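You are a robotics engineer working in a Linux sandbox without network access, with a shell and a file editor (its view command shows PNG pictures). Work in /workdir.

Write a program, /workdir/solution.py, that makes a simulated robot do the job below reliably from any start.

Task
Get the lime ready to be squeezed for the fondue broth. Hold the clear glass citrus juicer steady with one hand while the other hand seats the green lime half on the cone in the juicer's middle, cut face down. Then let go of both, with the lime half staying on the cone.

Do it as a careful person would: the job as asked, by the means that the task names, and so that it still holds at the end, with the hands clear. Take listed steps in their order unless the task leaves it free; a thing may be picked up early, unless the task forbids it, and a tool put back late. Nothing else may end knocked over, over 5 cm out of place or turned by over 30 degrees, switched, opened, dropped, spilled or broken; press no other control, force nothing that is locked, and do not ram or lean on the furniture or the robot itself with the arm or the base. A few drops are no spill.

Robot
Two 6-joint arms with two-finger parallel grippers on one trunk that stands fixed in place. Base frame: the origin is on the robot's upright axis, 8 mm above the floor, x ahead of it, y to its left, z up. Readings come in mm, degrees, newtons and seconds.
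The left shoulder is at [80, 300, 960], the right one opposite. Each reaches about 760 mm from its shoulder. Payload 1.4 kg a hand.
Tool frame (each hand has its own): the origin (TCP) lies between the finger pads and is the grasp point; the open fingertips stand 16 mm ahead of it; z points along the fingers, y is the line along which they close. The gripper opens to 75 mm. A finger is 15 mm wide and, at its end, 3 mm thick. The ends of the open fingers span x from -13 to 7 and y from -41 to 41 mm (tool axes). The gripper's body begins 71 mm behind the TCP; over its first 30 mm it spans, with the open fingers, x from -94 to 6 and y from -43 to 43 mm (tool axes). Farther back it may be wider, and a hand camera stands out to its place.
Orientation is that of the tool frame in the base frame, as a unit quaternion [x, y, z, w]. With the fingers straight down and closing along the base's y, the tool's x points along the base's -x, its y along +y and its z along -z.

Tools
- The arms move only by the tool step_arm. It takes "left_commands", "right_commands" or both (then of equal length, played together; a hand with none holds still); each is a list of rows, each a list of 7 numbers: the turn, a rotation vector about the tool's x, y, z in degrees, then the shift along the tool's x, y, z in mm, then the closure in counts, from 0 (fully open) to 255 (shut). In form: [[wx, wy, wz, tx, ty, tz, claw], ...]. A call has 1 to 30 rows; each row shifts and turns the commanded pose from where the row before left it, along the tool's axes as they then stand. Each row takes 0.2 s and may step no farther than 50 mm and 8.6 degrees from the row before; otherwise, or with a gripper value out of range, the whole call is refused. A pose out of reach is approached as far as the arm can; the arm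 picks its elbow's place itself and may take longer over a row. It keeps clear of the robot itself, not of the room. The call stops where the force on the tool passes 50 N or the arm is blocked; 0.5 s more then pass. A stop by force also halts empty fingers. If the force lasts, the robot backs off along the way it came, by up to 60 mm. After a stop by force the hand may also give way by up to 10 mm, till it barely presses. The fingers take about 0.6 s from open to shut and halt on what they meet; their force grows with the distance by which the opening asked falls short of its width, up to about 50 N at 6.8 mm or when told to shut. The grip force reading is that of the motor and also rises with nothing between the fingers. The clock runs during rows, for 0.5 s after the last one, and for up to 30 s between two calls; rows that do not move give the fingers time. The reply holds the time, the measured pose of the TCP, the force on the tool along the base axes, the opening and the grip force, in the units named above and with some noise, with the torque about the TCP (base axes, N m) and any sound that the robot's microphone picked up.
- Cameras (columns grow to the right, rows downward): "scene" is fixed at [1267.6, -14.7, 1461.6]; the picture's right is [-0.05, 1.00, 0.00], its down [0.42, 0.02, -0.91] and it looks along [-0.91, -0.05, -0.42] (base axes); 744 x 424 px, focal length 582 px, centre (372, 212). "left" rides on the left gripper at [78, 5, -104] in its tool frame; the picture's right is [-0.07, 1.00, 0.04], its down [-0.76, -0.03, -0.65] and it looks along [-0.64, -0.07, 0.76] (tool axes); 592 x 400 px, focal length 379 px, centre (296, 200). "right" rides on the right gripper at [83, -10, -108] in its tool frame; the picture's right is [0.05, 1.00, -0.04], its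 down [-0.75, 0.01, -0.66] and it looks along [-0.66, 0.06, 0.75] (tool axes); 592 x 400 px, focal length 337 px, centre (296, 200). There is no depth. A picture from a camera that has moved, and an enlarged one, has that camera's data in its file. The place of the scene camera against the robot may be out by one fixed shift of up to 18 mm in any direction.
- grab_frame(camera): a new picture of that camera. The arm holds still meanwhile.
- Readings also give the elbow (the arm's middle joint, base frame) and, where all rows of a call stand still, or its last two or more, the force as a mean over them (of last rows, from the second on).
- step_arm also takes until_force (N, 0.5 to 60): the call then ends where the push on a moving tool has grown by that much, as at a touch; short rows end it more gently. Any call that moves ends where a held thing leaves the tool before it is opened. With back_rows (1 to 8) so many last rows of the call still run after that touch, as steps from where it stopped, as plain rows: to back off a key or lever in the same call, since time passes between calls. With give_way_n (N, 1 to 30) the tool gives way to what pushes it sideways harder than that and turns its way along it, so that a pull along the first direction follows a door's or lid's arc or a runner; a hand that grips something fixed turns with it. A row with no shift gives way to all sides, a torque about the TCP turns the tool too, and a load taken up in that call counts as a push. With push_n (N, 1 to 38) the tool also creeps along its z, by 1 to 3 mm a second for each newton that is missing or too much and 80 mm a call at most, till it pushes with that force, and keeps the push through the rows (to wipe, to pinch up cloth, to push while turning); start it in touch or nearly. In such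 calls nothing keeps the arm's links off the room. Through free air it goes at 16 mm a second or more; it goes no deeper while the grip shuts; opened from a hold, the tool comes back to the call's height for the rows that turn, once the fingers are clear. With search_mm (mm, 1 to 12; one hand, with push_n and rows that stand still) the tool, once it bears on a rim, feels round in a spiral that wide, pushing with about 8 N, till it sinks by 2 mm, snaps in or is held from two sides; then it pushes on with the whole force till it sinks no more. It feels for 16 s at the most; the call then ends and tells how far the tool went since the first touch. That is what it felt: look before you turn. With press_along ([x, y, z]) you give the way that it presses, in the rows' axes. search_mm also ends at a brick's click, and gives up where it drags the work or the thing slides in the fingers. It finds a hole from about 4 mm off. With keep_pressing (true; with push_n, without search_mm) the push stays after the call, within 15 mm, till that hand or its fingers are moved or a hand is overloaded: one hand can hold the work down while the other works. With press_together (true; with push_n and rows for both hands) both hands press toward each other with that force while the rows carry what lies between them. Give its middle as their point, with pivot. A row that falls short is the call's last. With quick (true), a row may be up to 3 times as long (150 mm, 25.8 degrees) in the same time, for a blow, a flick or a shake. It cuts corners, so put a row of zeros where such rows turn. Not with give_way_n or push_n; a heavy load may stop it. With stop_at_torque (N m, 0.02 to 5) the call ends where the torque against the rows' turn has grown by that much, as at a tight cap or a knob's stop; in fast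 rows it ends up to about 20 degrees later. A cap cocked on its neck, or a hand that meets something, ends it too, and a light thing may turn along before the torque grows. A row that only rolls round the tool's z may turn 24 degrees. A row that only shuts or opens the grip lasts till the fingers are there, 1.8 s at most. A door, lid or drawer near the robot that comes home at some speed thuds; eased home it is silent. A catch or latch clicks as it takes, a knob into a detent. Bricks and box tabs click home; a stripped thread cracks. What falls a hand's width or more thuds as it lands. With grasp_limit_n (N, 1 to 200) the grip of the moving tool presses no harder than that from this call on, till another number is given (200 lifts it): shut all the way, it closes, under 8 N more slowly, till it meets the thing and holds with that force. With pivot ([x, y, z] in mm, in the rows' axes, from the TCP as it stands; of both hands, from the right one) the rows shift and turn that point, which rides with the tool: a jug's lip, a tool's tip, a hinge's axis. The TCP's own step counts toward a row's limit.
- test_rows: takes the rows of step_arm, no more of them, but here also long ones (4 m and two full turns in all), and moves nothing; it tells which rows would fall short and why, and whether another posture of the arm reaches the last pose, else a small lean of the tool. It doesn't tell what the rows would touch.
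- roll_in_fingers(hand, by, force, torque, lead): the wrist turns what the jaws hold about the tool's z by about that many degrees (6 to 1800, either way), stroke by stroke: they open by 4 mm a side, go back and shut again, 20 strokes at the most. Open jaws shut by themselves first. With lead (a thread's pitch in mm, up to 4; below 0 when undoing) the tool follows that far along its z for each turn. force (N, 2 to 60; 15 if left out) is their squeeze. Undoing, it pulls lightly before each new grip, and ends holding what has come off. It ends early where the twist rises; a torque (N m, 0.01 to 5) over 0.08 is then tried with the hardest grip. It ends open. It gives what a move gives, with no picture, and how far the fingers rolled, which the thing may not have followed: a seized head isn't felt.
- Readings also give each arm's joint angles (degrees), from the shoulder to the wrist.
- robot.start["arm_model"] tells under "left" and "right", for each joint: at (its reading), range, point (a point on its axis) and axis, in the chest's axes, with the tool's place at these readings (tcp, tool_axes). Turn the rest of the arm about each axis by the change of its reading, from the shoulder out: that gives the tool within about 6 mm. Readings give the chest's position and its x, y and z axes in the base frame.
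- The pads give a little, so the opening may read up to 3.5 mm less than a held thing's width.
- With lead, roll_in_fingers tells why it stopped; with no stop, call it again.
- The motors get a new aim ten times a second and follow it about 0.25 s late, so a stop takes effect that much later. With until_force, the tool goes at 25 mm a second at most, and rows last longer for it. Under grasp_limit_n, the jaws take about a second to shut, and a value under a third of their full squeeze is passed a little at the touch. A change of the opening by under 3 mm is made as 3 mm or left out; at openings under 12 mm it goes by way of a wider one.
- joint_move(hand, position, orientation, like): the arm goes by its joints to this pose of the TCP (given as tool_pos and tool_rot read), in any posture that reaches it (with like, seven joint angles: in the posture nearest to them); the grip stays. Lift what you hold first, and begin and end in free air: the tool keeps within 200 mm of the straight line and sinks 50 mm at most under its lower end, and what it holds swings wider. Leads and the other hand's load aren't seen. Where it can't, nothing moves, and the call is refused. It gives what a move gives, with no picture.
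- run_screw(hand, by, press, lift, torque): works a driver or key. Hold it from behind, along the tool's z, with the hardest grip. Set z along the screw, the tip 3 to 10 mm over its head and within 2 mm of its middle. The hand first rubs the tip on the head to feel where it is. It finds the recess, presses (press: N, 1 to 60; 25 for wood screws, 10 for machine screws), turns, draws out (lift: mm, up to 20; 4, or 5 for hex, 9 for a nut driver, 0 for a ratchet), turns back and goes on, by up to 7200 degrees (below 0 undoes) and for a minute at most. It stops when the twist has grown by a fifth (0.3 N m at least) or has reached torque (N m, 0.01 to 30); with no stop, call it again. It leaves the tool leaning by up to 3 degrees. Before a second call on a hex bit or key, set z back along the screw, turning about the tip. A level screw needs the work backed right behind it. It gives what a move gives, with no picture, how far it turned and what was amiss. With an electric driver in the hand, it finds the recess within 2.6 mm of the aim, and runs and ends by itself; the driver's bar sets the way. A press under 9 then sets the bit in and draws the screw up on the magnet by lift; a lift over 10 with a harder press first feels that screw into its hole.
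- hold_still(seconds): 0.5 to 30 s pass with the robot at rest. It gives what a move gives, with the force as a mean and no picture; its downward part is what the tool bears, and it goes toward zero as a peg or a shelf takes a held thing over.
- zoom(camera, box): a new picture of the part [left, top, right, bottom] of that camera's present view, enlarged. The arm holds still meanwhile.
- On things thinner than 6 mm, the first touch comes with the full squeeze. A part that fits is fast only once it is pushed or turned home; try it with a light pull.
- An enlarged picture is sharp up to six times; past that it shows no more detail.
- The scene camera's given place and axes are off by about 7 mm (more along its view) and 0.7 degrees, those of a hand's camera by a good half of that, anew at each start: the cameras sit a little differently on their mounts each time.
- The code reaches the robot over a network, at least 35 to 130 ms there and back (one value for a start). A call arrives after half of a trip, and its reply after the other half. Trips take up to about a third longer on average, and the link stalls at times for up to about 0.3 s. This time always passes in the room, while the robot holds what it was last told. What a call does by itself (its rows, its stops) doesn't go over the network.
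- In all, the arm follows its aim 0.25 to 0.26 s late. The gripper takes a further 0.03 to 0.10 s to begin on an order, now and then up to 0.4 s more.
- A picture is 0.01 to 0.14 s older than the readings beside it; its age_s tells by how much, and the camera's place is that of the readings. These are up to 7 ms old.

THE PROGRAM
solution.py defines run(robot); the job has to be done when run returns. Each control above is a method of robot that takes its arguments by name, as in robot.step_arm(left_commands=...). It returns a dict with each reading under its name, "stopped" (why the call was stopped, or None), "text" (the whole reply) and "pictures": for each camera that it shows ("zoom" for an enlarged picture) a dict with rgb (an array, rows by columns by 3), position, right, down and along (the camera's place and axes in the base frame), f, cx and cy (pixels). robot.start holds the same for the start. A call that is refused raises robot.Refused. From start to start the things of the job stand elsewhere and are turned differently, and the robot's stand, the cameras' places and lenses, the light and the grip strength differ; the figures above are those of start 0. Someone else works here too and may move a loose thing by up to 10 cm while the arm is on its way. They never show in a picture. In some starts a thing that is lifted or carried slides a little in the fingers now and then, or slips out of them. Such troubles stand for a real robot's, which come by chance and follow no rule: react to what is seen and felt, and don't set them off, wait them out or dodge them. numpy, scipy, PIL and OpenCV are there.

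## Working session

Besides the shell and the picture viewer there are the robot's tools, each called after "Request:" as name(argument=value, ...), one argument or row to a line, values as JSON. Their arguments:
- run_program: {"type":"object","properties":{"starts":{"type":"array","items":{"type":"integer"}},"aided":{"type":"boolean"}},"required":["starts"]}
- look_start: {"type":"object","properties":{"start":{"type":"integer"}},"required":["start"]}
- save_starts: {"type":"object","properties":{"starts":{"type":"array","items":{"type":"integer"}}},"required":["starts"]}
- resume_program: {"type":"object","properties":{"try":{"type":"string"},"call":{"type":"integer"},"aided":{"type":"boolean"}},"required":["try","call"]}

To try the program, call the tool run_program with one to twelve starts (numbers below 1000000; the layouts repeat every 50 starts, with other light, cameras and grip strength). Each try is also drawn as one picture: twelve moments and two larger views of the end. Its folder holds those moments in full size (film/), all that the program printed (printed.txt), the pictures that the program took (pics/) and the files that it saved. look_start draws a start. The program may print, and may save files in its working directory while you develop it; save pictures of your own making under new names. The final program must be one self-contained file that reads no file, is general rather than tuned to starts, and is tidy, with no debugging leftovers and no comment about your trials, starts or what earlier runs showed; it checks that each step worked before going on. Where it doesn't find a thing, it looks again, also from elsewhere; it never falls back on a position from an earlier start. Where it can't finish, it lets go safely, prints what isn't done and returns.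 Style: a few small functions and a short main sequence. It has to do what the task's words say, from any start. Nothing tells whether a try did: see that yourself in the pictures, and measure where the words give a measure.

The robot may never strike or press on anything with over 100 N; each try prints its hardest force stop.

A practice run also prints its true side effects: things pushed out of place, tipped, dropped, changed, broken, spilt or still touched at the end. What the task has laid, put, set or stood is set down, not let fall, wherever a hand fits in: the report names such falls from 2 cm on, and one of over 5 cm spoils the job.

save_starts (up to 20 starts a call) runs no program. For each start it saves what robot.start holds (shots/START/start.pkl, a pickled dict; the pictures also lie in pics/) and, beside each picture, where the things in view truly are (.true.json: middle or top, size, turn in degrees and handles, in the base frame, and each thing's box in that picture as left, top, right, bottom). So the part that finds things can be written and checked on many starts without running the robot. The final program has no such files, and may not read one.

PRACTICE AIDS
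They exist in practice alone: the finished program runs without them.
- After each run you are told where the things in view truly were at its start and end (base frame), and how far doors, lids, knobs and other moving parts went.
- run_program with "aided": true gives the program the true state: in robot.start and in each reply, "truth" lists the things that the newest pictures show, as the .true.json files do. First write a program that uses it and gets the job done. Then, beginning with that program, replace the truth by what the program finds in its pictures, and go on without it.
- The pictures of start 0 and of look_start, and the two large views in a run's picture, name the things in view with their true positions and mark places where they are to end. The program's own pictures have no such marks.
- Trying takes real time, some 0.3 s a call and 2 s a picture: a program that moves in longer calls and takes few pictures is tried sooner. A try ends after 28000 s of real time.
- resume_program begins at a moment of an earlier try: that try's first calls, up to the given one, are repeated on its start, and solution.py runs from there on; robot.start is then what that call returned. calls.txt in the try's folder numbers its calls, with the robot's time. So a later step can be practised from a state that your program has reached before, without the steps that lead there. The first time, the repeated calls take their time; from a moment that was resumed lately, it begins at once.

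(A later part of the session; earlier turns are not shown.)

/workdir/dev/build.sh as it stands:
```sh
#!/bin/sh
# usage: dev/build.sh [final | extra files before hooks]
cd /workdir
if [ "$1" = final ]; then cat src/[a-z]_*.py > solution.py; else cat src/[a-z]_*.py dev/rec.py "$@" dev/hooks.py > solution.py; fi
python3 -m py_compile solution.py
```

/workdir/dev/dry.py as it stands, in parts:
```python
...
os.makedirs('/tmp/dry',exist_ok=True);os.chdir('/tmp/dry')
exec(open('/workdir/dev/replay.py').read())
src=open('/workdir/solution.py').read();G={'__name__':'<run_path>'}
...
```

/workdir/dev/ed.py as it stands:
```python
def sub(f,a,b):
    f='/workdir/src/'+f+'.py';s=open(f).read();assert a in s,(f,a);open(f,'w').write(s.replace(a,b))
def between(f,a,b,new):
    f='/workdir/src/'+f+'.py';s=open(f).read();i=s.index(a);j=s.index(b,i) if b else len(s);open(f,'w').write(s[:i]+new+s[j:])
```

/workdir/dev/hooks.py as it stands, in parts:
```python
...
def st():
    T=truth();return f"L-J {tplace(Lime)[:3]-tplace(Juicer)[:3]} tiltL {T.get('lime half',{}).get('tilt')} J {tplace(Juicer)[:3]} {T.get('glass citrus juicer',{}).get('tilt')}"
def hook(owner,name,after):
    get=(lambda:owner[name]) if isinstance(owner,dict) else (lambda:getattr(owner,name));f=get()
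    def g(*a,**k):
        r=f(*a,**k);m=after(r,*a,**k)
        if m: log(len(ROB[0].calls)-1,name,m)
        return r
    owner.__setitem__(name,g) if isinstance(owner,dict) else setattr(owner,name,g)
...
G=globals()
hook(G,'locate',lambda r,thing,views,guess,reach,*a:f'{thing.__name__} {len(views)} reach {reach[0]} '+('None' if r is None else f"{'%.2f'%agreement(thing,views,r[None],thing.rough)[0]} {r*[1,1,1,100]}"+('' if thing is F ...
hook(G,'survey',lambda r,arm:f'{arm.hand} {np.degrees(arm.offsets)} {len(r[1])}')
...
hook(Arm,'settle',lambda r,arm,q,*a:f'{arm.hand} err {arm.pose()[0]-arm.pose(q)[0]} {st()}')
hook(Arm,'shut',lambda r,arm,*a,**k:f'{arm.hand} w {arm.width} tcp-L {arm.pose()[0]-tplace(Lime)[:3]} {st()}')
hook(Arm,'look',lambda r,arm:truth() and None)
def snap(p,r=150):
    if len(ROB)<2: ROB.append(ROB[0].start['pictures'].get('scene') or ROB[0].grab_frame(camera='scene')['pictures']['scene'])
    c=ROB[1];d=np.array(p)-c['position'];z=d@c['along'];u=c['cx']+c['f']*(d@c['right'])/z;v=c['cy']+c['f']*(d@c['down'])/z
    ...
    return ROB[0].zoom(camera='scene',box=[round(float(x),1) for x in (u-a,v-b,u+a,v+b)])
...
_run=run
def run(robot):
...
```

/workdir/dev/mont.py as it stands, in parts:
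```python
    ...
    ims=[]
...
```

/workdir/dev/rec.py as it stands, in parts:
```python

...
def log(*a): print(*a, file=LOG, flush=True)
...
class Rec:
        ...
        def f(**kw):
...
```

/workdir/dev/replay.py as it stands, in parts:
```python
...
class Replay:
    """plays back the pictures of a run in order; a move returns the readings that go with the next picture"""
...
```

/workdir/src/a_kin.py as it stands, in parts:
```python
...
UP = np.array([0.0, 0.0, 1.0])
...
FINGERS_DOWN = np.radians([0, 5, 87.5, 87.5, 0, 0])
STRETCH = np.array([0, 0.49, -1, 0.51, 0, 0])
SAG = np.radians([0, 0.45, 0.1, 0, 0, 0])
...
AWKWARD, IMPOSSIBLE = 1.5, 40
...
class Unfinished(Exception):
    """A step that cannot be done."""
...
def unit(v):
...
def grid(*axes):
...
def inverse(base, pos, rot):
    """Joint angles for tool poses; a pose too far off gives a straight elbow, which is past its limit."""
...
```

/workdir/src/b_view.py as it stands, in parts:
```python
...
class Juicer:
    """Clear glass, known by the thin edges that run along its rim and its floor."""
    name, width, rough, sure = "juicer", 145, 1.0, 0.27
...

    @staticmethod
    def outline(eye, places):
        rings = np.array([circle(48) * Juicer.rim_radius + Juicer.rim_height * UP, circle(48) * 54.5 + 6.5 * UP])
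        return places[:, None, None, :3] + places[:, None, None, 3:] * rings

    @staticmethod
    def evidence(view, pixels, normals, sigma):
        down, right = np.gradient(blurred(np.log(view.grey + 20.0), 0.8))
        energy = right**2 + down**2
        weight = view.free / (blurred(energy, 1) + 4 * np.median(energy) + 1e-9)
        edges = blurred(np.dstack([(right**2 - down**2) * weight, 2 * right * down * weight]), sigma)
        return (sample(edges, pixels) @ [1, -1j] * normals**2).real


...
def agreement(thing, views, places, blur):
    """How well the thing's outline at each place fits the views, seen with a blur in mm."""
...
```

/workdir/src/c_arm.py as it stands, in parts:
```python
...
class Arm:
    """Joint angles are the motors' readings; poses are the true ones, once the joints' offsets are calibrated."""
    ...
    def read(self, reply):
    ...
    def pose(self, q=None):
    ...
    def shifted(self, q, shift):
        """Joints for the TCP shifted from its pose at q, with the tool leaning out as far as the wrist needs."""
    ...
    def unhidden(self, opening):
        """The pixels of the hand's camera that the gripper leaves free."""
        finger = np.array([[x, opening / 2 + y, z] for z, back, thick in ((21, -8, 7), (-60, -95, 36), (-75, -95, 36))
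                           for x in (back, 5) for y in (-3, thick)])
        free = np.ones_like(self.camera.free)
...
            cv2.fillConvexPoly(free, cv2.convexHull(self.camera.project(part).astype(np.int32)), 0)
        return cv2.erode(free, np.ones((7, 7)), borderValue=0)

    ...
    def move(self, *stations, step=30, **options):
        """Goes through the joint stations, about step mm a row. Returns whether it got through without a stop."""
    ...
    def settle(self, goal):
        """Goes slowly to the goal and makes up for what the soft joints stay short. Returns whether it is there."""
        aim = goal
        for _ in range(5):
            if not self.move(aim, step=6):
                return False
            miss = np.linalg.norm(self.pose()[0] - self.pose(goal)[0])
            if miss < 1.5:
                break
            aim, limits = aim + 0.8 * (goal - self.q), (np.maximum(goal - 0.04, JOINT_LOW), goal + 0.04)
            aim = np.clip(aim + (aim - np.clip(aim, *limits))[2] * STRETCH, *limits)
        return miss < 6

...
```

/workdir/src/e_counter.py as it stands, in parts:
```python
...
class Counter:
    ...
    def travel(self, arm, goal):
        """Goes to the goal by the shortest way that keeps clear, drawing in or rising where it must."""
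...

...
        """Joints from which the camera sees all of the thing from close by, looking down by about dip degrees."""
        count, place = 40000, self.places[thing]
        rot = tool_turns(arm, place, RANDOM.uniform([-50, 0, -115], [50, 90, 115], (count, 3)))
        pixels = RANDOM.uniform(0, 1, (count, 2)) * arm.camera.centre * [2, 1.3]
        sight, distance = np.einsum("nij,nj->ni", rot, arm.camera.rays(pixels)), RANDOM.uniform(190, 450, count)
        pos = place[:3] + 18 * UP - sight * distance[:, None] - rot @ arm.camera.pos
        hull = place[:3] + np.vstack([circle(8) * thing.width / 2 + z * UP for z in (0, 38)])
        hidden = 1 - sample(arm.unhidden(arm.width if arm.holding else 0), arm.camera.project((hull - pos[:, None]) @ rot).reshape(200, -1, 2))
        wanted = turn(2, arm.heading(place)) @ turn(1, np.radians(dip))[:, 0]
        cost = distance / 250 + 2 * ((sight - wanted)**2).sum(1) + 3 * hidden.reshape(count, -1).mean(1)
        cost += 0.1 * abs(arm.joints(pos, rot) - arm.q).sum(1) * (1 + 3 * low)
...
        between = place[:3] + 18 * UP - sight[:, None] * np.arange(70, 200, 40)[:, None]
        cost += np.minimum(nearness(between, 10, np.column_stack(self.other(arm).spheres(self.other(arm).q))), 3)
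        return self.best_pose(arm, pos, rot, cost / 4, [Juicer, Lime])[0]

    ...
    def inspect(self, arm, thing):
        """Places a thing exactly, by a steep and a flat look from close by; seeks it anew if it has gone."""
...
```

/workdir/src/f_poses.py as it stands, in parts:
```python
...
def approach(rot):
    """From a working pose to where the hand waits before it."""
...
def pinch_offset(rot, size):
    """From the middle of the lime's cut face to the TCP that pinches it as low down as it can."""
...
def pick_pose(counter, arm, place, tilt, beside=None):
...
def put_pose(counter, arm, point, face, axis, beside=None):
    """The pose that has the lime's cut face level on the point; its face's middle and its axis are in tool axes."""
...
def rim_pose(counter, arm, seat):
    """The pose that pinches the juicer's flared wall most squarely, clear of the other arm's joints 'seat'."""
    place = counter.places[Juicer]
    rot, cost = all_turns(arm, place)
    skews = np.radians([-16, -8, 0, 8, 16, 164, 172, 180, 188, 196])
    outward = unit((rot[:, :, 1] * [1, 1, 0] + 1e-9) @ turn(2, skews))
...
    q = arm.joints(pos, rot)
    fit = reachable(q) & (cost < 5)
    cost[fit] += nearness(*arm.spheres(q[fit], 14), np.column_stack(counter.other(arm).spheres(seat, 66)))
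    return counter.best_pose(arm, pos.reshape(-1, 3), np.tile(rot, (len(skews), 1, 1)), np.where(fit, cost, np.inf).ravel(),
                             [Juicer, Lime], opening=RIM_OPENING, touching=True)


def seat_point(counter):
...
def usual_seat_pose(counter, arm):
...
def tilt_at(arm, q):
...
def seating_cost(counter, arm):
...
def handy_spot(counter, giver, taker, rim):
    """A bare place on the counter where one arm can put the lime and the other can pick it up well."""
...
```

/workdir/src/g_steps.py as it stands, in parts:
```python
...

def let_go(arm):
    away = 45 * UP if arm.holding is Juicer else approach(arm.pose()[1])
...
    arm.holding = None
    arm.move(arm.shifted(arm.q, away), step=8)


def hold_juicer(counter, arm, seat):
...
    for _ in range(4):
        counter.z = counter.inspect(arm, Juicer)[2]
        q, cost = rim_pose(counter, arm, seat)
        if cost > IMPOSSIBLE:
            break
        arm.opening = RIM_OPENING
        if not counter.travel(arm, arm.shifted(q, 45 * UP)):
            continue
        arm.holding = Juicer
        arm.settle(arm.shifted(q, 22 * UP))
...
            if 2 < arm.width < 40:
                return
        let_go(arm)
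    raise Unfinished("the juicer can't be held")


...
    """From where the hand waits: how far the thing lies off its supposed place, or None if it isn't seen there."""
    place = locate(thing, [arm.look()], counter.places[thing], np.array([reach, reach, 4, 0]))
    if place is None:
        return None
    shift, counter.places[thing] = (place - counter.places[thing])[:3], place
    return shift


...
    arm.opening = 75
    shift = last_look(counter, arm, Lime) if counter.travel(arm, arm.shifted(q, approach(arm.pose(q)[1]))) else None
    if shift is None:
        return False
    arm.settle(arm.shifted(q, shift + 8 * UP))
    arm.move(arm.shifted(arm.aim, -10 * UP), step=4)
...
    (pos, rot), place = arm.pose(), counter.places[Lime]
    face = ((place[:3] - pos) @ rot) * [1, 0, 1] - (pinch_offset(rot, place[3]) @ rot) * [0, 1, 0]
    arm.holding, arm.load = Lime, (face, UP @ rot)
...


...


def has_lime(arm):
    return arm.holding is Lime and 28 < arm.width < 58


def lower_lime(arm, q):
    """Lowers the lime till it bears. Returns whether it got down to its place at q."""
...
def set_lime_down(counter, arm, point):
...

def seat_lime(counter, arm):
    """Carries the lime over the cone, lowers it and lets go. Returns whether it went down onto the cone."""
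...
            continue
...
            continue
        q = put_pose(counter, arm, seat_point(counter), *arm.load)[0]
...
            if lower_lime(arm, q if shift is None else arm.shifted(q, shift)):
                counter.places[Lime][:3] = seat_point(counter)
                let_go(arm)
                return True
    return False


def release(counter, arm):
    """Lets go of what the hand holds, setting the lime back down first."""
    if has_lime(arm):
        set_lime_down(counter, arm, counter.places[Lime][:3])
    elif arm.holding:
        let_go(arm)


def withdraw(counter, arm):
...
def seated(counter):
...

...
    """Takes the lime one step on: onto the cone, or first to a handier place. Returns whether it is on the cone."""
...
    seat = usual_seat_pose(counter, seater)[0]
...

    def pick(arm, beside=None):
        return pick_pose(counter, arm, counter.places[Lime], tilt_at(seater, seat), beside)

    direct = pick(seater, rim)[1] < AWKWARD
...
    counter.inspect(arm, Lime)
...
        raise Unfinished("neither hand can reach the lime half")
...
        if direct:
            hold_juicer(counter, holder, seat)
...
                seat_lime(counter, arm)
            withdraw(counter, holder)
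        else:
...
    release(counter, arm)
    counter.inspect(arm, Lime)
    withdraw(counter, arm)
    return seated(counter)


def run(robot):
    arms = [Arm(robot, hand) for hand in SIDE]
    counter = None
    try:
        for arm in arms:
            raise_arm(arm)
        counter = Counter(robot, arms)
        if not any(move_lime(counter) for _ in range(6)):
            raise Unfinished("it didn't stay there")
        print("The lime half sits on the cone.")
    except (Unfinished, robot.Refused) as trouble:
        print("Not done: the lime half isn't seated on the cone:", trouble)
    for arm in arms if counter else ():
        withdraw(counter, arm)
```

View /tmp/m.png

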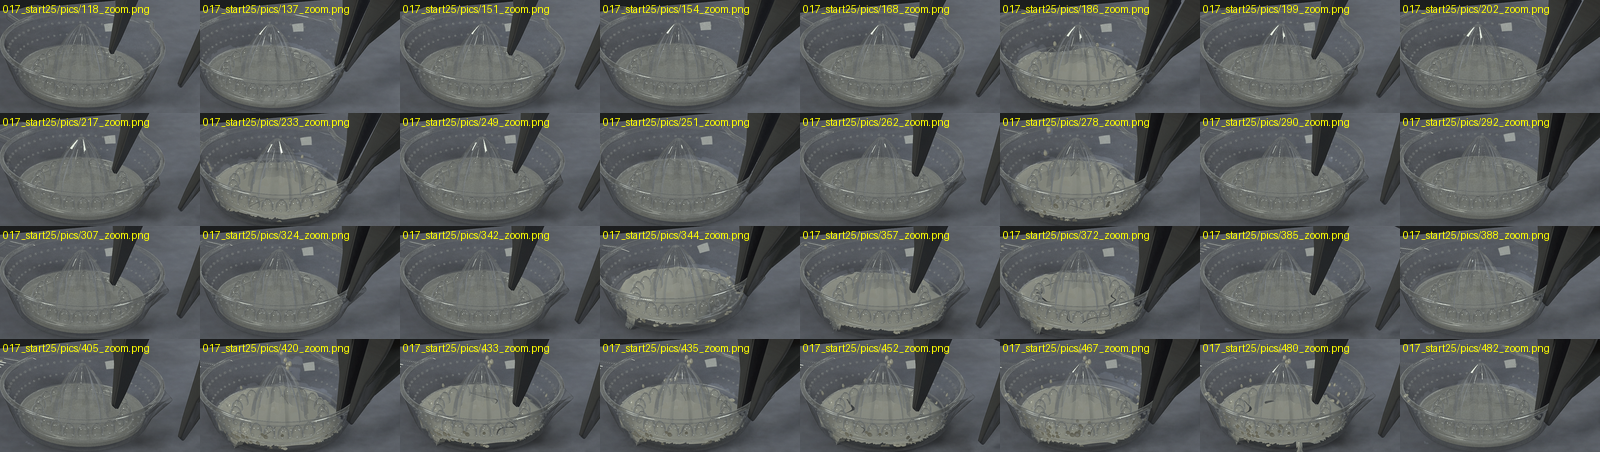

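```bash
cd /workdir && cat > /tmp/e.py <<'E'
import sys;sys.path.insert(0,'/workdir/dev')
from ed import *
sub('f_poses','[-30, -15, 0, 15, 30, 150, 165, 180, 195, 210]','[-16, -8, 0, 8, 16, 164, 172, 180, 188, 196]')
sub('f_poses','''    cost = cost + 16 * (1 - abs((unit(outward - 0.25 * UP) * rot[:, :, 1]).sum(-1)))
    pos = place[:3] + place[3] * (65 * outward + 20 * UP) + UP * (abs(rot[:, 2]) @ [[4], [6], [16]])
''','''    flare = np.arcsin(-rot[:, 2, 1]) * np.sign(np.cos(skews))[:, None]
    cost = cost + 12 * np.sin(skews)[:, None]**2 + 30 * (flare - Juicer.flare)**2
    pos = place[:3] + place[3] * (Juicer.rim_radius * outward + 21 * UP)
    pos += UP * (abs(rot[:, 2]) @ [[4], [6], [16]]) - rot[:, :, 2] * [4, 4, 0]
''')
sub('b_view','rim_radius, rim_height, seat_height = 67.5, 35, 30','rim_radius, rim_height, seat_height, flare = 67.5, 35, 30, np.radians(19.5)')
sub('c_arm','self.move(*[self.aim] * 7, grasp_limit_n=force)','self.move(*[self.aim] * 10, grasp_limit_n=force)')
sub('c_arm','''        for part in (finger, finger * [1, -1, 1], grid((-97, 9), (-52, 52), (-64, -85))):''','''        load = [grid((-22, 22), (-24, 24), (-20, 24))] * (self.holding is Lime)
        for part in (finger, finger * [1, -1, 1], grid((-97, 9), (-52, 52), (-64, -85)), *load):''')
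sub('e_counter','arm.unhidden(0), arm.camera','arm.unhidden(arm.width if arm.holding else 0), arm.camera')
sub('e_counter','def viewpoint(self, arm, thing, dip):','def viewpoint(self, arm, thing, dip, low=False):')
sub('e_counter',''' + np.exp((self.z + 60 - pos[:, 2]) / 10)
''',''' * (1 + 3 * low)
        cost += np.exp((self.z + 60 - 25 * low - pos[:, 2]) / 10) + low * (pos[:, 2] - self.z) / 60
''')
between('g_steps','def let_go','def last_look','''def let_go(arm):
    away = 45 * UP if arm.holding is Juicer else approach(arm.pose()[1])
    arm.opening = min(arm.width + 24, 75)
    arm.move(*[arm.aim] * 4)
    arm.holding = None
    arm.move(arm.shifted(arm.q, away), step=8)


def hold_juicer(counter, arm, seat):
    """Pinches the juicer's rim, clear of the other arm's joints 'seat', so lightly that the juice isn't stirred."""
    for _ in range(4):
        counter.z = counter.inspect(arm, Juicer)[2]
        q, cost = rim_pose(counter, arm, seat)
        if cost > IMPOSSIBLE:
            break
        arm.opening = RIM_OPENING
        if not counter.travel(arm, arm.shifted(q, 45 * UP)):
            continue
        arm.holding = Juicer
        arm.settle(arm.shifted(q, 22 * UP))
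        if arm.settle(q):
            arm.shut(RIM_FORCE)
            lifted = arm.pose()[0][2] - arm.pose(q)[0][2]
            if lifted > 4:
                arm.move(arm.shifted(arm.q, -(lifted + 9) * UP), step=3)
            if 2 < arm.width < 40:
                return
        let_go(arm)
    raise Unfinished("the juicer can't be held")


''')
between('c_arm','    def grip(self',None,'''    def shut(self, force):
        self.opening = 0
        self.move(*[self.aim] * 10, grasp_limit_n=force)
''')
sub('a_kin','COUNTER_HEIGHT, RIM_OPENING = 965, 56','COUNTER_HEIGHT, RIM_OPENING, RIM_FORCE, LIME_FORCE = 965, 56, 3.5, 20')
between('g_steps','def pick_lime','def has_lime','''def grip_lime(counter, arm, q):
    """Grips the lime where it lies and notes how it sits in the hand. Returns whether that worked."""
    arm.opening = 75
    shift = last_look(counter, arm, Lime) if counter.travel(arm, arm.shifted(q, approach(arm.pose(q)[1]))) else None
    if shift is None:
        return False
    arm.settle(arm.shifted(q, shift + 8 * UP))
    arm.move(arm.shifted(arm.aim, -10 * UP), step=4)
    arm.shut(LIME_FORCE)
    (pos, rot), place = arm.pose(), counter.places[Lime]
    face = ((place[:3] - pos) @ rot) * [1, 0, 1] - (pinch_offset(rot, place[3]) @ rot) * [0, 1, 0]
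    arm.holding, arm.load = Lime, (face, UP @ rot)
    return has_lime(arm)


def lift_lime(arm):
    return arm.move(arm.shifted(arm.q, 28 * UP), step=6) and has_lime(arm)


''')
sub('g_steps','def last_look(counter, arm, thing):','def last_look(counter, arm, thing, reach=10):')
sub('g_steps','np.array([10, 10, 4, 0])','np.array([reach, reach, 4, 0])')
between('g_steps','def seat_lime','def release','''def seat_lime(counter, arm):
    """Carries the lime over the cone, lowers it and lets go. Returns whether it went down onto the cone."""
    for dip in (20, 35, 50):
        if not has_lime(arm) or not counter.travel(arm, counter.viewpoint(arm, Juicer, dip, low=True)):
            continue
        if last_look(counter, arm, Juicer, reach=35) is None:
            continue
        q = put_pose(counter, arm, seat_point(counter), *arm.load)[0]
        if counter.travel(arm, arm.shifted(q, 42 * UP)):
            shift = last_look(counter, arm, Juicer, reach=6)
            if lower_lime(arm, q if shift is None else arm.shifted(q, shift)):
                counter.places[Lime][:3] = seat_point(counter)
                let_go(arm)
                return True
    return False


''')
between('g_steps','def move_lime','def run','''def move_lime(counter):
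    """Takes the lime one step on: onto the cone, or first to a handier place. Returns whether it is on the cone."""
    seater, holder = sorted(counter.arms, key=lambda arm: seating_cost(counter, arm))
    seat = usual_seat_pose(counter, seater)[0]
    rim = rim_pose(counter, holder, seat)[0]

    def pick(arm, beside=None):
        return pick_pose(counter, arm, counter.places[Lime], tilt_at(seater, seat), beside)

    direct = pick(seater, rim)[1] < AWKWARD
    arm = seater if direct else min(seater, holder, key=lambda arm: pick(arm)[1])
    counter.inspect(arm, Lime)
    q, cost = pick(arm, rim if direct else None)
    if cost > IMPOSSIBLE and not direct:
        raise Unfinished("neither hand can reach the lime half")
    if cost < (3 * AWKWARD if direct else IMPOSSIBLE) and grip_lime(counter, arm, q):
        if direct:
            hold_juicer(counter, holder, seat)
            if lift_lime(arm):
                seat_lime(counter, arm)
            withdraw(counter, holder)
        else:
            spot = handy_spot(counter, arm, seater, rim)
            if lift_lime(arm):
                set_lime_down(counter, arm, spot)
    release(counter, arm)
    counter.inspect(arm, Lime)
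    withdraw(counter, arm)
    return seated(counter)


''')
sub('g_steps','''        seater, holder = sorted(arms, key=lambda arm: seating_cost(counter, arm))
        if not any(move_lime(counter, seater, holder)''','''        if not any(move_lime(counter)''')
s=open('/workdir/dev/hooks.py').read()
s=s.replace("hook(Arm,'grip',","hook(Arm,'shut',").replace("_grip=Arm.grip\n","")
i=s.index('def grip(arm');j=s.index('_run=run')
s=s[:i]+'''_let_go=let_go
def let_go(arm,*a):
    snap(arm.pose()[0]+15*UP);log(len(ROB[0].calls)-1,'before open',arm.hand,'w',arm.width,ROB[0].calls[-2][2].get(arm.hand+'_grip_force'),'aim-pose',arm.pose(arm.aim)[0]-arm.pose()[0],st());_let_go(arm,*a)
hook(Arm,'shut',lambda r,arm,*a:snap(arm.pose()[0]+15*UP) and None)
'''+s[j:]
s=s.replace("agreement(thing,views,r[None],.7)","agreement(thing,views,r[None],thing.rough)")
open('/workdir/dev/hooks.py','w').write(s)
E
python3 /tmp/e.py; dev/build.sh && python3 dev/dry.py && grep -c . /tmp/dry/log.txt; grep -h settle runs/01[2-7]*/log.txt | python3 -c "
import sys,re,numpy as np
e=np.array([[float(x) for x in re.search(r'err \[(.*?)\]',l)[1].split()] for l in sys.stdin]);n=np.linalg.norm(e,axis=1);print(len(n),np.percentile(n,[50,75,90,97]).round(1),e[n>4].tolist())"
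```

```text
The lime half sits on the cone.
cpu 20.109409371
36
120 [1.2 1.8 3.9 7.2] [[0.3, -0.8, 4.4], [-0.1, -0.4, 8.2], [-0.1, -0.3, 9.5], [-0.6, 0.2, 6.7], [0.2, -1.7, 5.3], [-2.8, 1.0, -3.7], [-3.9, 1.7, -7.8], [-3.2, 1.8, -5.8], [0.4, 0.3, 5.9], [-0.5, 0.0, -5.0], [-0.9, -0.1, -4.3], [-2.4, 0.4, -7.2]]
```

```bash
cd /workdir && cat > dev/v7.py <<'E'
exec(open('/workdir/dev/replay.py').read())
np.set_printoptions(precision=1)
for run,h,i0,i1 in(('012_start2','right',128,132),('012_start1','right',121,126),('012_start25','right',156,165)):
    R=Replay(run);a=Arm(R,h);p=np.array(R.start[h+'_tool_pos']);r=Rotation.from_quat(R.start[h+'_tool_rot']);print(run)
    for i,c in enumerate(R.calls):
        if h+'_commands' in c[1]:
            for w in c[1][h+'_commands']: p=p+r.apply(w[3:6]);r=r*Rotation.from_rotvec(w[:3],degrees=True)
            aim=inverse(a.base,p,r.as_matrix());a.read(c[2])
            if i==i0: g=aim;gp=p;print(np.degrees(g))
            if i0<=i<=i1: print(i,c[2]['t'],len(c[1][h+'_commands']),'aim',np.degrees(aim-g)[1:4],'q',np.degrees(a.q-g)[1:4],'aim z %.1f z %.1f'%((p-gp)[2],c[2][h+'_tool_pos'][2]-gp[2]))
E
python3 dev/v7.py
```

```text
012_start2
[24.5 57.5 28.1 44.2 35.5 -2. ]
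128 152.7 4 aim [0. 0. 0.] q [-0.4 -0.1  0.4] aim z 0.0 z 3.6
129 153.7 1 aim [ 0.3  0.1 -0.3] q [-0.  -0.3  0.1] aim z -2.9 z 2.2
130 154.5 1 aim [ 0.3  0.3 -0.4] q [-0.3  1.8 -1.1] aim z -4.6 z -6.2
131 155.3 1 aim [ 0.5 -1.1  0.5] q [-0.4  1.9 -1.4] aim z 0.4 z -5.0
132 156.6 1 aim [ 0.6 -2.3  1.4] q [-0.3 -1.3  0.7] aim z 4.3 z 9.6
012_start1
[51.3 53.6 26.1 43.4  8.4 -7.4]
121 150.7 2 aim [0. 0. 0.] q [-1.4  3.8 -1.9] aim z 0.0 z -6.3
122 151.7 1 aim [ 0.6 -2.1  1.1] q [-1.   2.3 -1. ] aim z 4.7 z -2.5
123 152.6 1 aim [ 0.6 -2.1  0.9] q [-0.9  0.5 -0.3] aim z 6.2 z 6.8
124 153.5 1 aim [ 1.1 -2.1  0.9] q [ 0.4 -0.1 -0.1] aim z 0.7 z -3.1
125 154.3 1 aim [ 0.8 -2.   0.9] q [ 0.1 -1.8  0.9] aim z 3.2 z 8.3
126 156.2 6 aim [-4.3 12.3 -8.3] q [-5.2 13.3 -8.9] aim z -16.8 z -11.7
012_start25
[ 39.4  56.1  26.4  55.2   9.3 -12.3]
156 210.0 3 aim [0. 0. 0.] q [-1.2  4.6 -2.1] aim z 0.0 z -11.8
157 211.0 2 aim [ 0.3 -2.3  1. ] q [-0.8  0.  -0.1] aim z 9.0 z 8.5
158 212.1 2 aim [ 1.  -2.3  1.1] q [-0.6  0.5 -0.1] aim z 2.2 z 3.3
159 212.9 1 aim [ 1.3 -2.3  1. ] q [-0.2 -0.2  0.3] aim z -0.5 z 2.7
160 213.8 1 aim [ 1.4 -2.1  0.7] q [-0.2  1.2 -0.7] aim z -2.7 z -3.8
161 215.0 3 aim [ 1.3 -0.   0.2] q [ 0.8  1.2 -0.2] aim z -13.8 z -14.9
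162 215.9 1 aim [ 1.8 -1.   0.6] q [ 0.3  1.7 -0.4] aim z -13.0 z -13.1
163 216.8 1 aim [ 2.6 -2.3  1. ] q [ 1.6 -1.   0.6] aim z -13.7 z -10.5
164 218.2 1 aim [ 2.4 -1.5  0.8] q [ 2.  -0.4  0.4] aim z -16.3 z -18.4
165 219.0 1 aim [ 1.9 -1.3  0.6] q [ 2.2 -1.2  0.9] aim z -12.6 z -17.1
```

```bash
cd /workdir && cat > /tmp/e.py <<'E'
import sys;sys.path.insert(0,'/workdir/dev')
from ed import *
between('c_arm','        aim = goal\n','    def shut','''        aim = goal
        for gain in (0.8, 0.6, 0.5, 0.5, 0.5, 0):
            if not self.move(aim, aim, aim, step=6):
                return False
            miss, lag = np.linalg.norm(self.pose()[0] - self.pose(goal)[0]), goal - self.q
            if miss < 2:
                break
            if goal[2] < STRAIGHT_ELBOW:
                lag += lag[2] * STRETCH
            aim = np.clip(aim + gain * lag, goal - 0.03, goal + 0.03)
        return miss < 6

''')
sub('a_kin','STRETCH = np.array([0, 0.49, -1, 0.51, 0, 0])','STRAIGHT_ELBOW, STRETCH = np.radians(45), np.array([0, 0.49, -1, 0.51, 0, 0])')
E
python3 /tmp/e.py; dev/build.sh && python3 dev/dry.py
cat > dev/sum.py <<'E'
"""short digest of runs: sum.py 018 [starts]"""
import sys,glob,re
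for d in sorted(glob.glob(f'/workdir/runs/{sys.argv[1]}_*')):
    if sys.argv[2:] and d.split('start')[1] not in sys.argv[2:]: continue
    o=[];pose=''
    for l in open(d+'/log.txt'):
        w=l.split();f=lambda k:','.join('%.0f'%float(x) for x in re.search(k+r' \[(.*?)\]',l)[1].split()[:3])
        if len(w)<2: continue
        if w[0]=='!!' or 'Error' in l: o.append(l.strip()[:70])
        elif w[1]=='locate' and (w[2]!='Fingers' or 'None' in l):
            if w[3]=='12' and 'None' not in l and max(abs(int(x)) for x in f('err').split(','))<13: continue
            o.append(f'{w[2][0]}{w[3]}'+(f'@{w[0]} None' if 'None' in l else f'({w[6][1:]}) {f("err")}'))
        elif w[1].endswith('_pose'): pose=f'{w[2][0]} c{w[4]} t{w[6]} s{w[8]}';pp=pose if w[1]=='put_pose' else pp
        elif w[1]=='shut': o.append(f'SHUT@{w[0]} {pose} w{w[4]} Jt{w[-1]}')
        elif w[1]=='handy_spot': o.append(l.strip())
        elif w[1]=='settle':
            if max(abs(int(x)) for x in f('err').split(','))>3: o.append(f'settle@{w[0]} {f("err")}')
            if max(abs(int(x)) for x in f('L-J').split(',')[:2])<40: o.append('over '+f('L-J')+' t'+w[w.index('tiltL')+1])
        elif w[1]=='before': o.append(f'OPEN@{w[0]} '+(pp+' '+f('L-J') if float(w[5])>38 else 'w'+w[5]+' F'+w[6])+f' Jt{w[-1]}')
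    print('==',d.split('/')[-1],'; '.join(o).replace('-0','0'))
E
```

```text
The lime half sits on the cone.
cpu 20.004628061000002
```

Request:
run_program(
  starts=[0,3,4,5,7,10],
  aided=true,
)

```text
start 0: the program ran to its end; ended at 180 s after 138 calls; force stops 0; side effects: none; picture: runs/018_start0/film.png
truly, at the start (base frame, mm): glass citrus juicer middle [596.0, 111.0, 986.0], turned -94.0 degrees; lime half middle [581.0, -107.0, 976.0], turned -112.0 degrees; juicer cone top [586.0, 112.0, 989.0], turned 45.0 degrees; four zone key middle [487.0, 439.0, 964.0], slid to -0.0 (shut 0.0, open 2.0); three zone key middle [492.0, 488.0, 964.0], slid to -0.0 (shut 0.0, open 2.0); wooden spoon middle [495.0, -445.0, 967.0], turned -11.0 degrees; fondue pot middle [493.0, -688.0, 1015.0], turned -75.0 degrees; lemongrass stalk middle [645.0, -311.0, 964.0], turned -24.0 degrees
truly, at the end (base frame, mm): glass citrus juicer middle [593.0, 111.0, 986.0], turned -97.0 degrees; lime half middle [583.0, 112.0, 1006.0], turned -140.0 degrees; juicer cone top [583.0, 112.0, 989.0], turned 42.0 degrees; four zone key middle [487.0, 439.0, 964.0], slid to -0.0 (shut 0.0, open 2.0); three zone key middle [492.0, 488.0, 964.0], slid to -0.0 (shut 0.0, open 2.0); wooden spoon middle [495.0, -445.0, 967.0], turned -11.0 degrees; lemongrass stalk middle [645.0, -311.0, 964.0], turned -24.0 degrees
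truly, parts that move: four zone key slides from 0 (shut) to 2 (open) mm: -0 at the start, -0 to -0 on the way, -0 at the end; three zone key slides from 0 (shut) to 2 (open) mm: -0 at the start, -0 to -0 on the way, -0 at the end; two zone key slides from 0 (shut) to 2 (open) mm: -0 at the start, -0 to -0 on the way, -0 at the end; top utensil unit drawer slides from 0 (shut) to 510 (open) mm: 0 at the start, 0 to 0 on the way, 0 at the end; second utensil unit drawer slides from 0 (shut) to 510 (open) mm: 0 at the start, 0 to 0 on the way, 0 at the end; spring onion leaf turns from -70 (shut) to 70 (open) degrees: 0 at the start, 0 to 0 on the way, 0 at the end; spring onion leaf turns from -70 (shut) to 70 (open) degrees: 0 at the start, 0 to 0 on the way, 0 at the end; spring onion leaf turns from -70 (shut) to 70 (open) degrees: -0.1 at the start, -0.1 to -0.1 on the way, -0.1 at the end
The lime half sits on the cone.

start 3: the program ran to its end; ended at 375 s after 247 calls; force stops 0; side effects: none; picture: runs/018_start3/film.png
truly, at the start (base frame, mm): glass citrus juicer middle [550.0, 104.0, 895.0], turned -23.0 degrees; lime half middle [529.0, -63.0, 886.0], turned 60.0 degrees; juicer cone top [546.0, 95.0, 898.0], turned 116.0 degrees; four zone key middle [475.0, 391.0, 875.0], slid to -0.0 (shut 0.0, open 1.0); three zone key middle [470.0, 434.0, 875.0], slid to -0.0 (shut 0.0, open 1.0); two zone key middle [466.0, 478.0, 875.0], slid to -0.0 (shut 0.0, open 1.0); wooden spoon middle [642.0, -389.0, 878.0], turned 0.0 degrees; washing-up liquid bottle middle [699.0, -124.0, 978.0], turned -6.0 degrees; top utensil unit drawer middle [664.0, 64.0, 753.0], slid to 0.0 (shut 0.0, open 459.0); lemongrass stalk middle [790.0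, -227.0, 875.0], turned 13.0 degrees; lid middle [699.0, -124.0, 1081.0], turned -6.0 degrees; lemongrass stalk middle [790.0, -188.0, 875.0], turned 6.0 degrees; saucepan middle [741.0, 465.0, 926.0], turned 158.0 degrees; store cupboard door middle [528.0, -475.0, 493.0], turned to 0.0 degrees (shut 0.0, open 108.0)
truly, at the end (base frame, mm): glass citrus juicer middle [549.0, 101.0, 895.0], turned -18.0 degrees; lime half middle [546.0, 92.0, 913.0], turned 111.0 degrees; juicer cone top [546.0, 92.0, 898.0], turned 121.0 degrees; lid middle [699.0, -124.0, 1081.0], turned -6.0 degrees; four zone key middle [475.0, 391.0, 875.0], slid to -0.0 (shut 0.0, open 1.0); three zone key middle [470.0, 434.0, 875.0], slid to -0.0 (shut 0.0, open 1.0); two zone key middle [466.0, 478.0, 875.0], slid to -0.0 (shut 0.0, open 1.0); wooden spoon middle [642.0, -389.0, 878.0], turned 0.0 degrees
truly, parts that move: four zone key slides from 0 (shut) to 1 (open) mm: -0 at the start, -0 to -0 on the way, -0 at the end; three zone key slides from 0 (shut) to 1 (open) mm: -0 at the start, -0 to -0 on the way, -0 at the end; two zone key slides from 0 (shut) to 1 (open) mm: -0 at the start, -0 to -0 on the way, -0 at the end; top utensil unit drawer slides from 0 (shut) to 459 (open) mm: 0 at the start, 0 to 0 on the way, 0 at the end; store cupboard door turns from 0 (shut) to 108 (open) degrees: 0 at the start, 0 to 0 on the way, 0 at the end; spring onion leaf turns from -70 (shut) to 70 (open) degrees: 0 at the start, 0 to 0 on the way, 0 at the end; second utensil unit drawer slides from 0 (shut) to 459 (open) mm: 0 at the start, 0 to 0 on the way, 0 at the end; spring onion leaf turns from -70 (shut) to 70 (open) degrees: 0 at the start, 0 to 0 on the way, 0 at the end
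Not done: the lime half isn't seated on the cone: the juicer can't be made out from close by

start 4: the program ran to its end; ended at 191 s after 139 calls; force stops 0; side effects: none; picture: runs/018_start4/film.png
truly, at the start (base frame, mm): glass citrus juicer middle [545.0, -59.0, 967.0], turned 131.0 degrees; lime half middle [391.0, -85.0, 957.0], turned 17.0 degrees; juicer cone top [553.0, -52.0, 970.0], turned -90.0 degrees; four zone key middle [423.0, 430.0, 946.0], slid to -0.0 (shut 0.0, open 2.0); three zone key middle [424.0, 477.0, 946.0], slid to -0.0 (shut 0.0, open 2.0); two zone key middle [425.0, 523.0, 946.0], slid to -0.0 (shut 0.0, open 2.0); fragrant rice box middle [559.0, 205.0, 1029.0], turned -100.0 degrees; wooden spoon middle [498.0, -426.0, 949.0], turned -7.0 degrees; lid middle [486.0, -252.0, 1039.0], turned 116.0 degrees; cumin jar middle [486.0, -252.0, 993.0], turned 116.0 degrees; fondue pot middle [514.0, -660.0, 995.0], turned -71.0 degrees; top utensil unit drawer middle [581.0, 55.0, 815.0], slid to 0.0 (shut 0.0, open 494.0); spring onion middle [693.0, 105.0, 972.0], turned -87.0 degrees
truly, at the end (base frame, mm): glass citrus juicer middle [547.0, -58.0, 967.0], turned 129.0 degrees; lime half middle [554.0, -50.0, 986.0], turned 24.0 degrees; juicer cone top [555.0, -51.0, 970.0], turned -92.0 degrees; lid middle [486.0, -252.0, 1039.0], turned 116.0 degrees; cumin jar middle [486.0, -252.0, 993.0], turned 116.0 degrees; fragrant rice box middle [559.0, 205.0, 1029.0], turned -100.0 degrees; four zone key middle [423.0, 430.0, 946.0], slid to -0.0 (shut 0.0, open 2.0); wooden spoon middle [498.0, -426.0, 949.0], turned -7.0 degrees; three zone key middle [424.0, 477.0, 946.0], slid to -0.0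 (shut 0.0, open 2.0); lemongrass stalk middle [661.0, -280.0, 946.0], turned 8.0 degrees; lemongrass stalk middle [664.0, -229.0, 946.0], turned -3.0 degrees; small garnish bowl middle [696.0, -366.0, 960.0], turned -91.0 degrees; spring onion slice middle [688.0, -369.0, 950.0], turned -1.0 degrees; fondue pot middle [514.0, -660.0, 995.0], turned -71.0 degrees
truly, parts that move: four zone key slides from 0 (shut) to 2 (open) mm: -0 at the start, -0 to -0 on the way, -0 at the end; three zone key slides from 0 (shut) to 2 (open) mm: -0 at the start, -0 to -0 on the way, -0 at the end; two zone key slides from 0 (shut) to 2 (open) mm: -0 at the start, -0 to -0 on the way, -0 at the end; top utensil unit drawer slides from 0 (shut) to 494 (open) mm: 0 at the start, 0 to 0 on the way, 0 at the end; spring onion leaf turns from -70 (shut) to 70 (open) degrees: 0 at the start, 0 to 0 on the way, 0 at the end; spring onion leaf turns from -70 (shut) to 70 (open) degrees: 0 at the start, 0 to 0 on the way, 0 at the end; spring onion leaf turns from -70 (shut) to 70 (open) degrees: -0 at the start, -0 to -0 on the way, -0 at the end; spring onion leaf turns from -70 (shut) to 70 (open) degrees: -0 at the start, -0 to -0 on the way, -0 at the end
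The lime half sits on the cone.

start 5: the program ran to its end; ended at 231 s after 169 calls; force stops 0; side effects: none; picture: runs/018_start5/film.png
truly, at the start (base frame, mm): glass citrus juicer middle [396.0, 138.0, 855.0], turned -82.0 degrees; lime half middle [426.0, -58.0, 846.0], turned 31.0 degrees; juicer cone top [387.0, 137.0, 857.0], turned 57.0 degrees; wooden spoon middle [452.0, -367.0, 839.0], turned -5.0 degrees; lemongrass stalk middle [563.0, -180.0, 836.0], turned 6.0 degrees; lemongrass stalk middle [611.0, -248.0, 836.0], turned 8.0 degrees; two zone key middle [363.0, 472.0, 836.0], slid to -0.0 (shut 0.0, open 1.0); one zone key middle [362.0, 513.0, 836.0], slid to -0.0 (shut 0.0, open 1.0); three zone key middle [363.0, 430.0, 836.0], slid to -0.0 (shut 0.0, open 1.0); plus key middle [362.0, 577.0, 836.0], slid to -0.0 (shut 0.0, open 1.0); four zone key middle [364.0, 389.0, 836.0], slid to -0.0 (shut 0.0, open 1.0); minus key middle [361.0, 619.0, 836.0], slid to -0.0 (shut 0.0, open 1.0); fondue pot middle [474.0, -576.0, 880.0], turned -69.0 degrees; power key middle [361.0, 660.0, 836.0], slid to -0.0 (shut 0.0, open 1.0); turmeric jar middle [562.0, -46.0, 878.0], turned 123.0 degrees; lid middle [562.0, -46.0, 919.0], turned 123.0 degrees
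truly, at the end (base frame, mm): glass citrus juicer middle [393.0, 139.0, 855.0], turned -85.0 degrees; lime half middle [384.0, 139.0, 872.0], turned 75.0 degrees; juicer cone top [384.0, 138.0, 857.0], turned 54.0 degrees; four zone key middle [364.0, 389.0, 836.0], slid to -0.0 (shut 0.0, open 1.0); three zone key middle [363.0, 430.0, 836.0], slid to -0.0 (shut 0.0, open 1.0); wooden spoon middle [452.0, -367.0, 839.0], turned -5.0 degrees; one zone key middle [362.0, 513.0, 836.0], slid to -0.0 (shut 0.0, open 1.0)
truly, parts that move: two zone key slides from 0 (shut) to 1 (open) mm: -0 at the start, -0 to -0 on the way, -0 at the end; one zone key slides from 0 (shut) to 1 (open) mm: -0 at the start, -0 to -0 on the way, -0 at the end; three zone key slides from 0 (shut) to 1 (open) mm: -0 at the start, -0 to -0 on the way, -0 at the end; plus key slides from 0 (shut) to 1 (open) mm: -0 at the start, -0 to -0 on the way, -0 at the end; four zone key slides from 0 (shut) to 1 (open) mm: -0 at the start, -0 to -0 on the way, -0 at the end; minus key slides from 0 (shut) to 1 (open) mm: -0 at the start, -0 to -0 on the way, -0 at the end; power key slides from 0 (shut) to 1 (open) mm: -0 at the start, -0 to -0 on the way, -0 at the end; top utensil unit drawer slides from 0 (shut) to 439 (open) mm: 0 at the start, 0 to 0 on the way, 0 at the end
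The lime half sits on the cone.

start 7: the program ran to its end; ended at 227 s after 172 calls; force stops 0; side effects: lime half tipped; picture: runs/018_start7/film.png
truly, at the start (base frame, mm): glass citrus juicer middle [488.0, 123.0, 873.0], turned 119.0 degrees; lime half middle [601.0, -134.0, 864.0], turned 87.0 degrees; juicer cone top [496.0, 128.0, 876.0], turned -102.0 degrees; four zone key middle [389.0, 387.0, 854.0], slid to -0.0 (shut 0.0, open 1.0); three zone key middle [386.0, 429.0, 854.0], slid to -0.0 (shut 0.0, open 1.0); two zone key middle [384.0, 472.0, 854.0], slid to -0.0 (shut 0.0, open 1.0); wooden spoon middle [515.0, -385.0, 857.0], turned -3.0 degrees; washing-up liquid bottle middle [543.0, -272.0, 955.0], turned -78.0 degrees; lid middle [543.0, -272.0, 1056.0], turned -78.0 degrees; spring onion middle [655.0, 129.0, 878.0], turned -87.0 degrees; top utensil unit drawer middle [558.0, 57.0, 734.0], slid to 0.0 (shut 0.0, open 450.0); teaspoon middle [712.0, 219.0, 877.0], turned -6.0 degrees; saucepan middle [653.0, 446.0, 904.0], turned 155.0 degrees; spring onion middle [694.0, 113.0, 878.0], turned -87.0 degrees; fondue pot middle [546.0, -597.0, 899.0], turned -67.0 degrees; lemongrass stalk middle [677.0, -185.0, 854.0], turned 11.0 degrees
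truly, at the end (base frame, mm): glass citrus juicer middle [488.0, 125.0, 873.0], turned 119.0 degrees; lime half middle [547.0, -99.0, 865.0], turned 81.0 degrees; juicer cone top [496.0, 129.0, 876.0], turned -102.0 degrees; lid middle [543.0, -272.0, 1056.0], turned -78.0 degrees; washing-up liquid bottle middle [543.0, -272.0, 955.0], turned -78.0 degrees; four zone key middle [389.0, 387.0, 854.0], slid to -0.0 (shut 0.0, open 1.0); three zone key middle [386.0, 429.0, 854.0], slid to -0.0 (shut 0.0, open 1.0); two zone key middle [384.0, 472.0, 854.0], slid to -0.0 (shut 0.0, open 1.0); wooden spoon middle [515.0, -385.0, 857.0], turned -3.0 degrees
truly, parts that move: four zone key slides from 0 (shut) to 1 (open) mm: -0 at the start, -0 to -0 on the way, -0 at the end; three zone key slides from 0 (shut) to 1 (open) mm: -0 at the start, -0 to -0 on the way, -0 at the end; two zone key slides from 0 (shut) to 1 (open) mm: -0 at the start, -0 to -0 on the way, -0 at the end; top utensil unit drawer slides from 0 (shut) to 450 (open) mm: 0 at the start, 0 to 0 on the way, 0 at the end; store cupboard door turns from 0 (shut) to 108 (open) degrees: 0 at the start, 0 to 0 on the way, 0 at the end; spring onion leaf turns from -70 (shut) to 70 (open) degrees: 0 at the start, 0 to 0 on the way, 0 at the end; spring onion leaf turns from -70 (shut) to 70 (open) degrees: -0 at the start, -0 to -0 on the way, -0 at the end; spring onion leaf turns from -70 (shut) to 70 (open) degrees: 0 at the start, 0 to 0 on the way, 0 at the end
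Not done: the lime half isn't seated on the cone: the lime half can't be made out from close by

start 10: the program ran to its end; ended at 201 s after 151 calls; force stops 0; side effects: none; picture: runs/018_start10/film.png
truly, at the start (base frame, mm): glass citrus juicer middle [493.0, 110.0, 988.0], turned 96.0 degrees; lime half middle [661.0, -176.0, 978.0], turned 167.0 degrees; juicer cone top [503.0, 111.0, 991.0], turned -125.0 degrees; two zone key middle [442.0, 497.0, 966.0], slid to -0.0 (shut 0.0, open 2.0); three zone key middle [447.0, 449.0, 966.0], slid to -0.0 (shut 0.0, open 2.0); one zone key middle [438.0, 544.0, 966.0], slid to -0.0 (shut 0.0, open 2.0); four zone key middle [451.0, 401.0, 966.0], slid to -0.0 (shut 0.0, open 2.0); plus key middle [431.0, 617.0, 966.0], slid to -0.0 (shut 0.0, open 2.0); minus key middle [427.0, 665.0, 966.0], slid to -0.0 (shut 0.0, open 2.0); power key middle [422.0, 713.0, 966.0], slid to -0.0 (shut 0.0, open 2.0); chilli sauce bottle middle [542.0, -84.0, 1065.0], turned 57.0 degrees; wooden spoon middle [624.0, -458.0, 969.0], turned -1.0 degrees; lid middle [542.0, -84.0, 1163.0], turned 57.0 degrees
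truly, at the end (base frame, mm): glass citrus juicer middle [494.0, 114.0, 988.0], turned 95.0 degrees; lime half middle [503.0, 115.0, 1007.0], turned -135.0 degrees; juicer cone top [504.0, 115.0, 991.0], turned -126.0 degrees; four zone key middle [451.0, 401.0, 966.0], slid to -0.0 (shut 0.0, open 2.0); lid middle [542.0, -84.0, 1163.0], turned 57.0 degrees; three zone key middle [447.0, 449.0, 966.0], slid to -0.0 (shut 0.0, open 2.0); two zone key middle [442.0, 497.0, 966.0], slid to -0.0 (shut 0.0, open 2.0); one zone key middle [438.0, 544.0, 966.0], slid to -0.0 (shut 0.0, open 2.0); chilli sauce bottle middle [542.0, -84.0, 1065.0], turned 57.0 degrees; plus key middle [431.0, 617.0, 966.0], slid to -0.0 (shut 0.0, open 2.0); wooden spoon middle [624.0, -458.0, 969.0], turned -1.0 degrees; minus key middle [427.0, 665.0, 966.0], slid to -0.0 (shut 0.0, open 2.0)
truly, parts that move: two zone key slides from 0 (shut) to 2 (open) mm: -0 at the start, -0 to -0 on the way, -0 at the end; three zone key slides from 0 (shut) to 2 (open) mm: -0 at the start, -0 to -0 on the way, -0 at the end; one zone key slides from 0 (shut) to 2 (open) mm: -0 at the start, -0 to -0 on the way, -0 at the end; four zone key slides from 0 (shut) to 2 (open) mm: -0 at the start, -0 to -0 on the way, -0 at the end; plus key slides from 0 (shut) to 2 (open) mm: -0 at the start, -0 to -0 on the way, -0 at the end; minus key slides from 0 (shut) to 2 (open) mm: -0 at the start, -0 to -0 on the way, -0 at the end; power key slides from 0 (shut) to 2 (open) mm: -0 at the start, -0 to -0 on the way, -0 at the end; spring onion leaf turns from -70 (shut) to 70 (open) degrees: 0 at the start, 0 to 0 on the way, 0 at the end
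The lime half sits on the cone.
```

```bash
cd /workdir && python3 dev/sum.py 018
```

```text
== 018_start0 L2(.76) 1,-4,-5; L1(.80) 2,1,-4; SHUT@89 r c0.29 t46 s0 w48.3 Jt0; J2(.42) 0,4,0; SHUT@105 l c0.23 t42 s-20 w4.0 Jt0; J1(.48) -4,-5,-2; J1@114 None; over -10,-5,58 t12; over -10,-5,43 t11; OPEN@123 r c0.39 t56 s0 -4,-2,32 Jt0; OPEN@126 w4.0 F6.7 Jt0; L2(.75) 2,-2,-4
== 018_start10 L2(.84) 0,2,-3; L1(.85) -2,4,-2; SHUT@95 r c0.20 t44 s0 w49.0 Jt0; J2(.48) -1,2,-3; SHUT@108 l c0.28 t52 s-19 w5.3 Jt0; J1(.41) -1,0,1; J1(.36) -5,-1,4; settle@123 -1,-1,-11; over -3,-1,49 t1; J1(.43) -4,-1,1; J1(.36) -8,0,3; over -5,-1,62 t3; over -4,-1,46 t1; OPEN@136 r c0.03 t46 s0 -1,0,31 Jt0; OPEN@139 w5.3 F5.5 Jt0; L2(.80) -1,0,-1
== 018_start3 L12(.54) 31,12,-8; L2(.64) 6,3,0; L1@86 None; L2@92 None; L4(.51) 28,11,-8; L2(.59) 8,4,-10; L2(.66) 9,0,-4; L1(.87) -1,-4,0; SHUT@124 r c0.01 t40 s0 w42.9 Jt0; J2(.48) 1,4,1; SHUT@139 l c0.42 t52 s-19 w19.4 Jt0; J1(.33) 9,0,5; J1(.37) 12,-1,9; over 0,-5,56 t0; over 0,-5,40 t1; OPEN@154 r c0.02 t40 s0 1,0,28 Jt0; OPEN@157 w19.4 F4.5 Jt0; L2(.71) 4,6,-2; L2(.75) 1,5,-1; L1(.86) 0,5,-1; over 1,0,28 t2; SHUT@180 l c0.46 t38 s0 w45.2 Jt0; J2@187 None; J4(.40) 34,19,-9; J2@205 None; J4(.39) 35,22,-9; J2@223 None; J4(.38) 36,22,-9; over 5,-2,54 t3; over 4,-1,42 t3; OPEN@243 l c0.00 t38 s0 1,0,30 Jt0
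== 018_start4 L2(.80) 2,1,1; L1(.72) 3,0,0; SHUT@93 l c0.01 t42 s0 w46.1 Jt0; J2(.51) 2,-1,2; SHUT@107 r c0.56 t38 s21 w5.2 Jt0; J1(.40) 4,0,0; J1(.31) 2,5,4; over -1,-1,58 t5; over 0,-2,44 t3; OPEN@124 l c0.15 t46 s0 -1,1,30 Jt0; OPEN@127 w5.2 F6.0 Jt0; L2(.74) 4,1,0
== 018_start5 L2(.84) -5,1,1; L1@86 None; L2@92 None; L4(.79) -2,3,-2; L2(.70) -2,3,0; L2(.76) -3,0,1; L1(.80) -2,1,1; SHUT@124 r c0.00 t42 s0 w41.1 Jt0; J2(.41) -3,1,0; SHUT@137 l c0.40 t54 s-20 w4.9 Jt0; J1@142 None; J1(.28) -6,2,4; J1@148 None; over -2,3,52 t2; over -2,3,38 t2; OPEN@154 r c0.03 t42 s0 1,3,28 Jt0; OPEN@157 w4.9 F7.5 Jt0; L2(.63) -2,1,3
== 018_start7 L2(.70) 0,1,-2; L1(.75) -2,0,2; SHUT@93 r c0.02 t40 s0 w42.3 Jt0; J2(.47) -1,1,5; SHUT@106 l c0.44 t54 s-20 w4.9 Jt0; !! 109 step_arm {'stopped': 'stopped in row 6 (right hand): the held t; OPEN@110 w4.9 F3.2 Jt0; OPEN@114 w19.2 F0.1 Jt0; L2@122 None; L4(.56) 8,3,1; L2@140 None; L4(.55) 5,1,7; L2@158 None; L4(.57) 6,1,4
```

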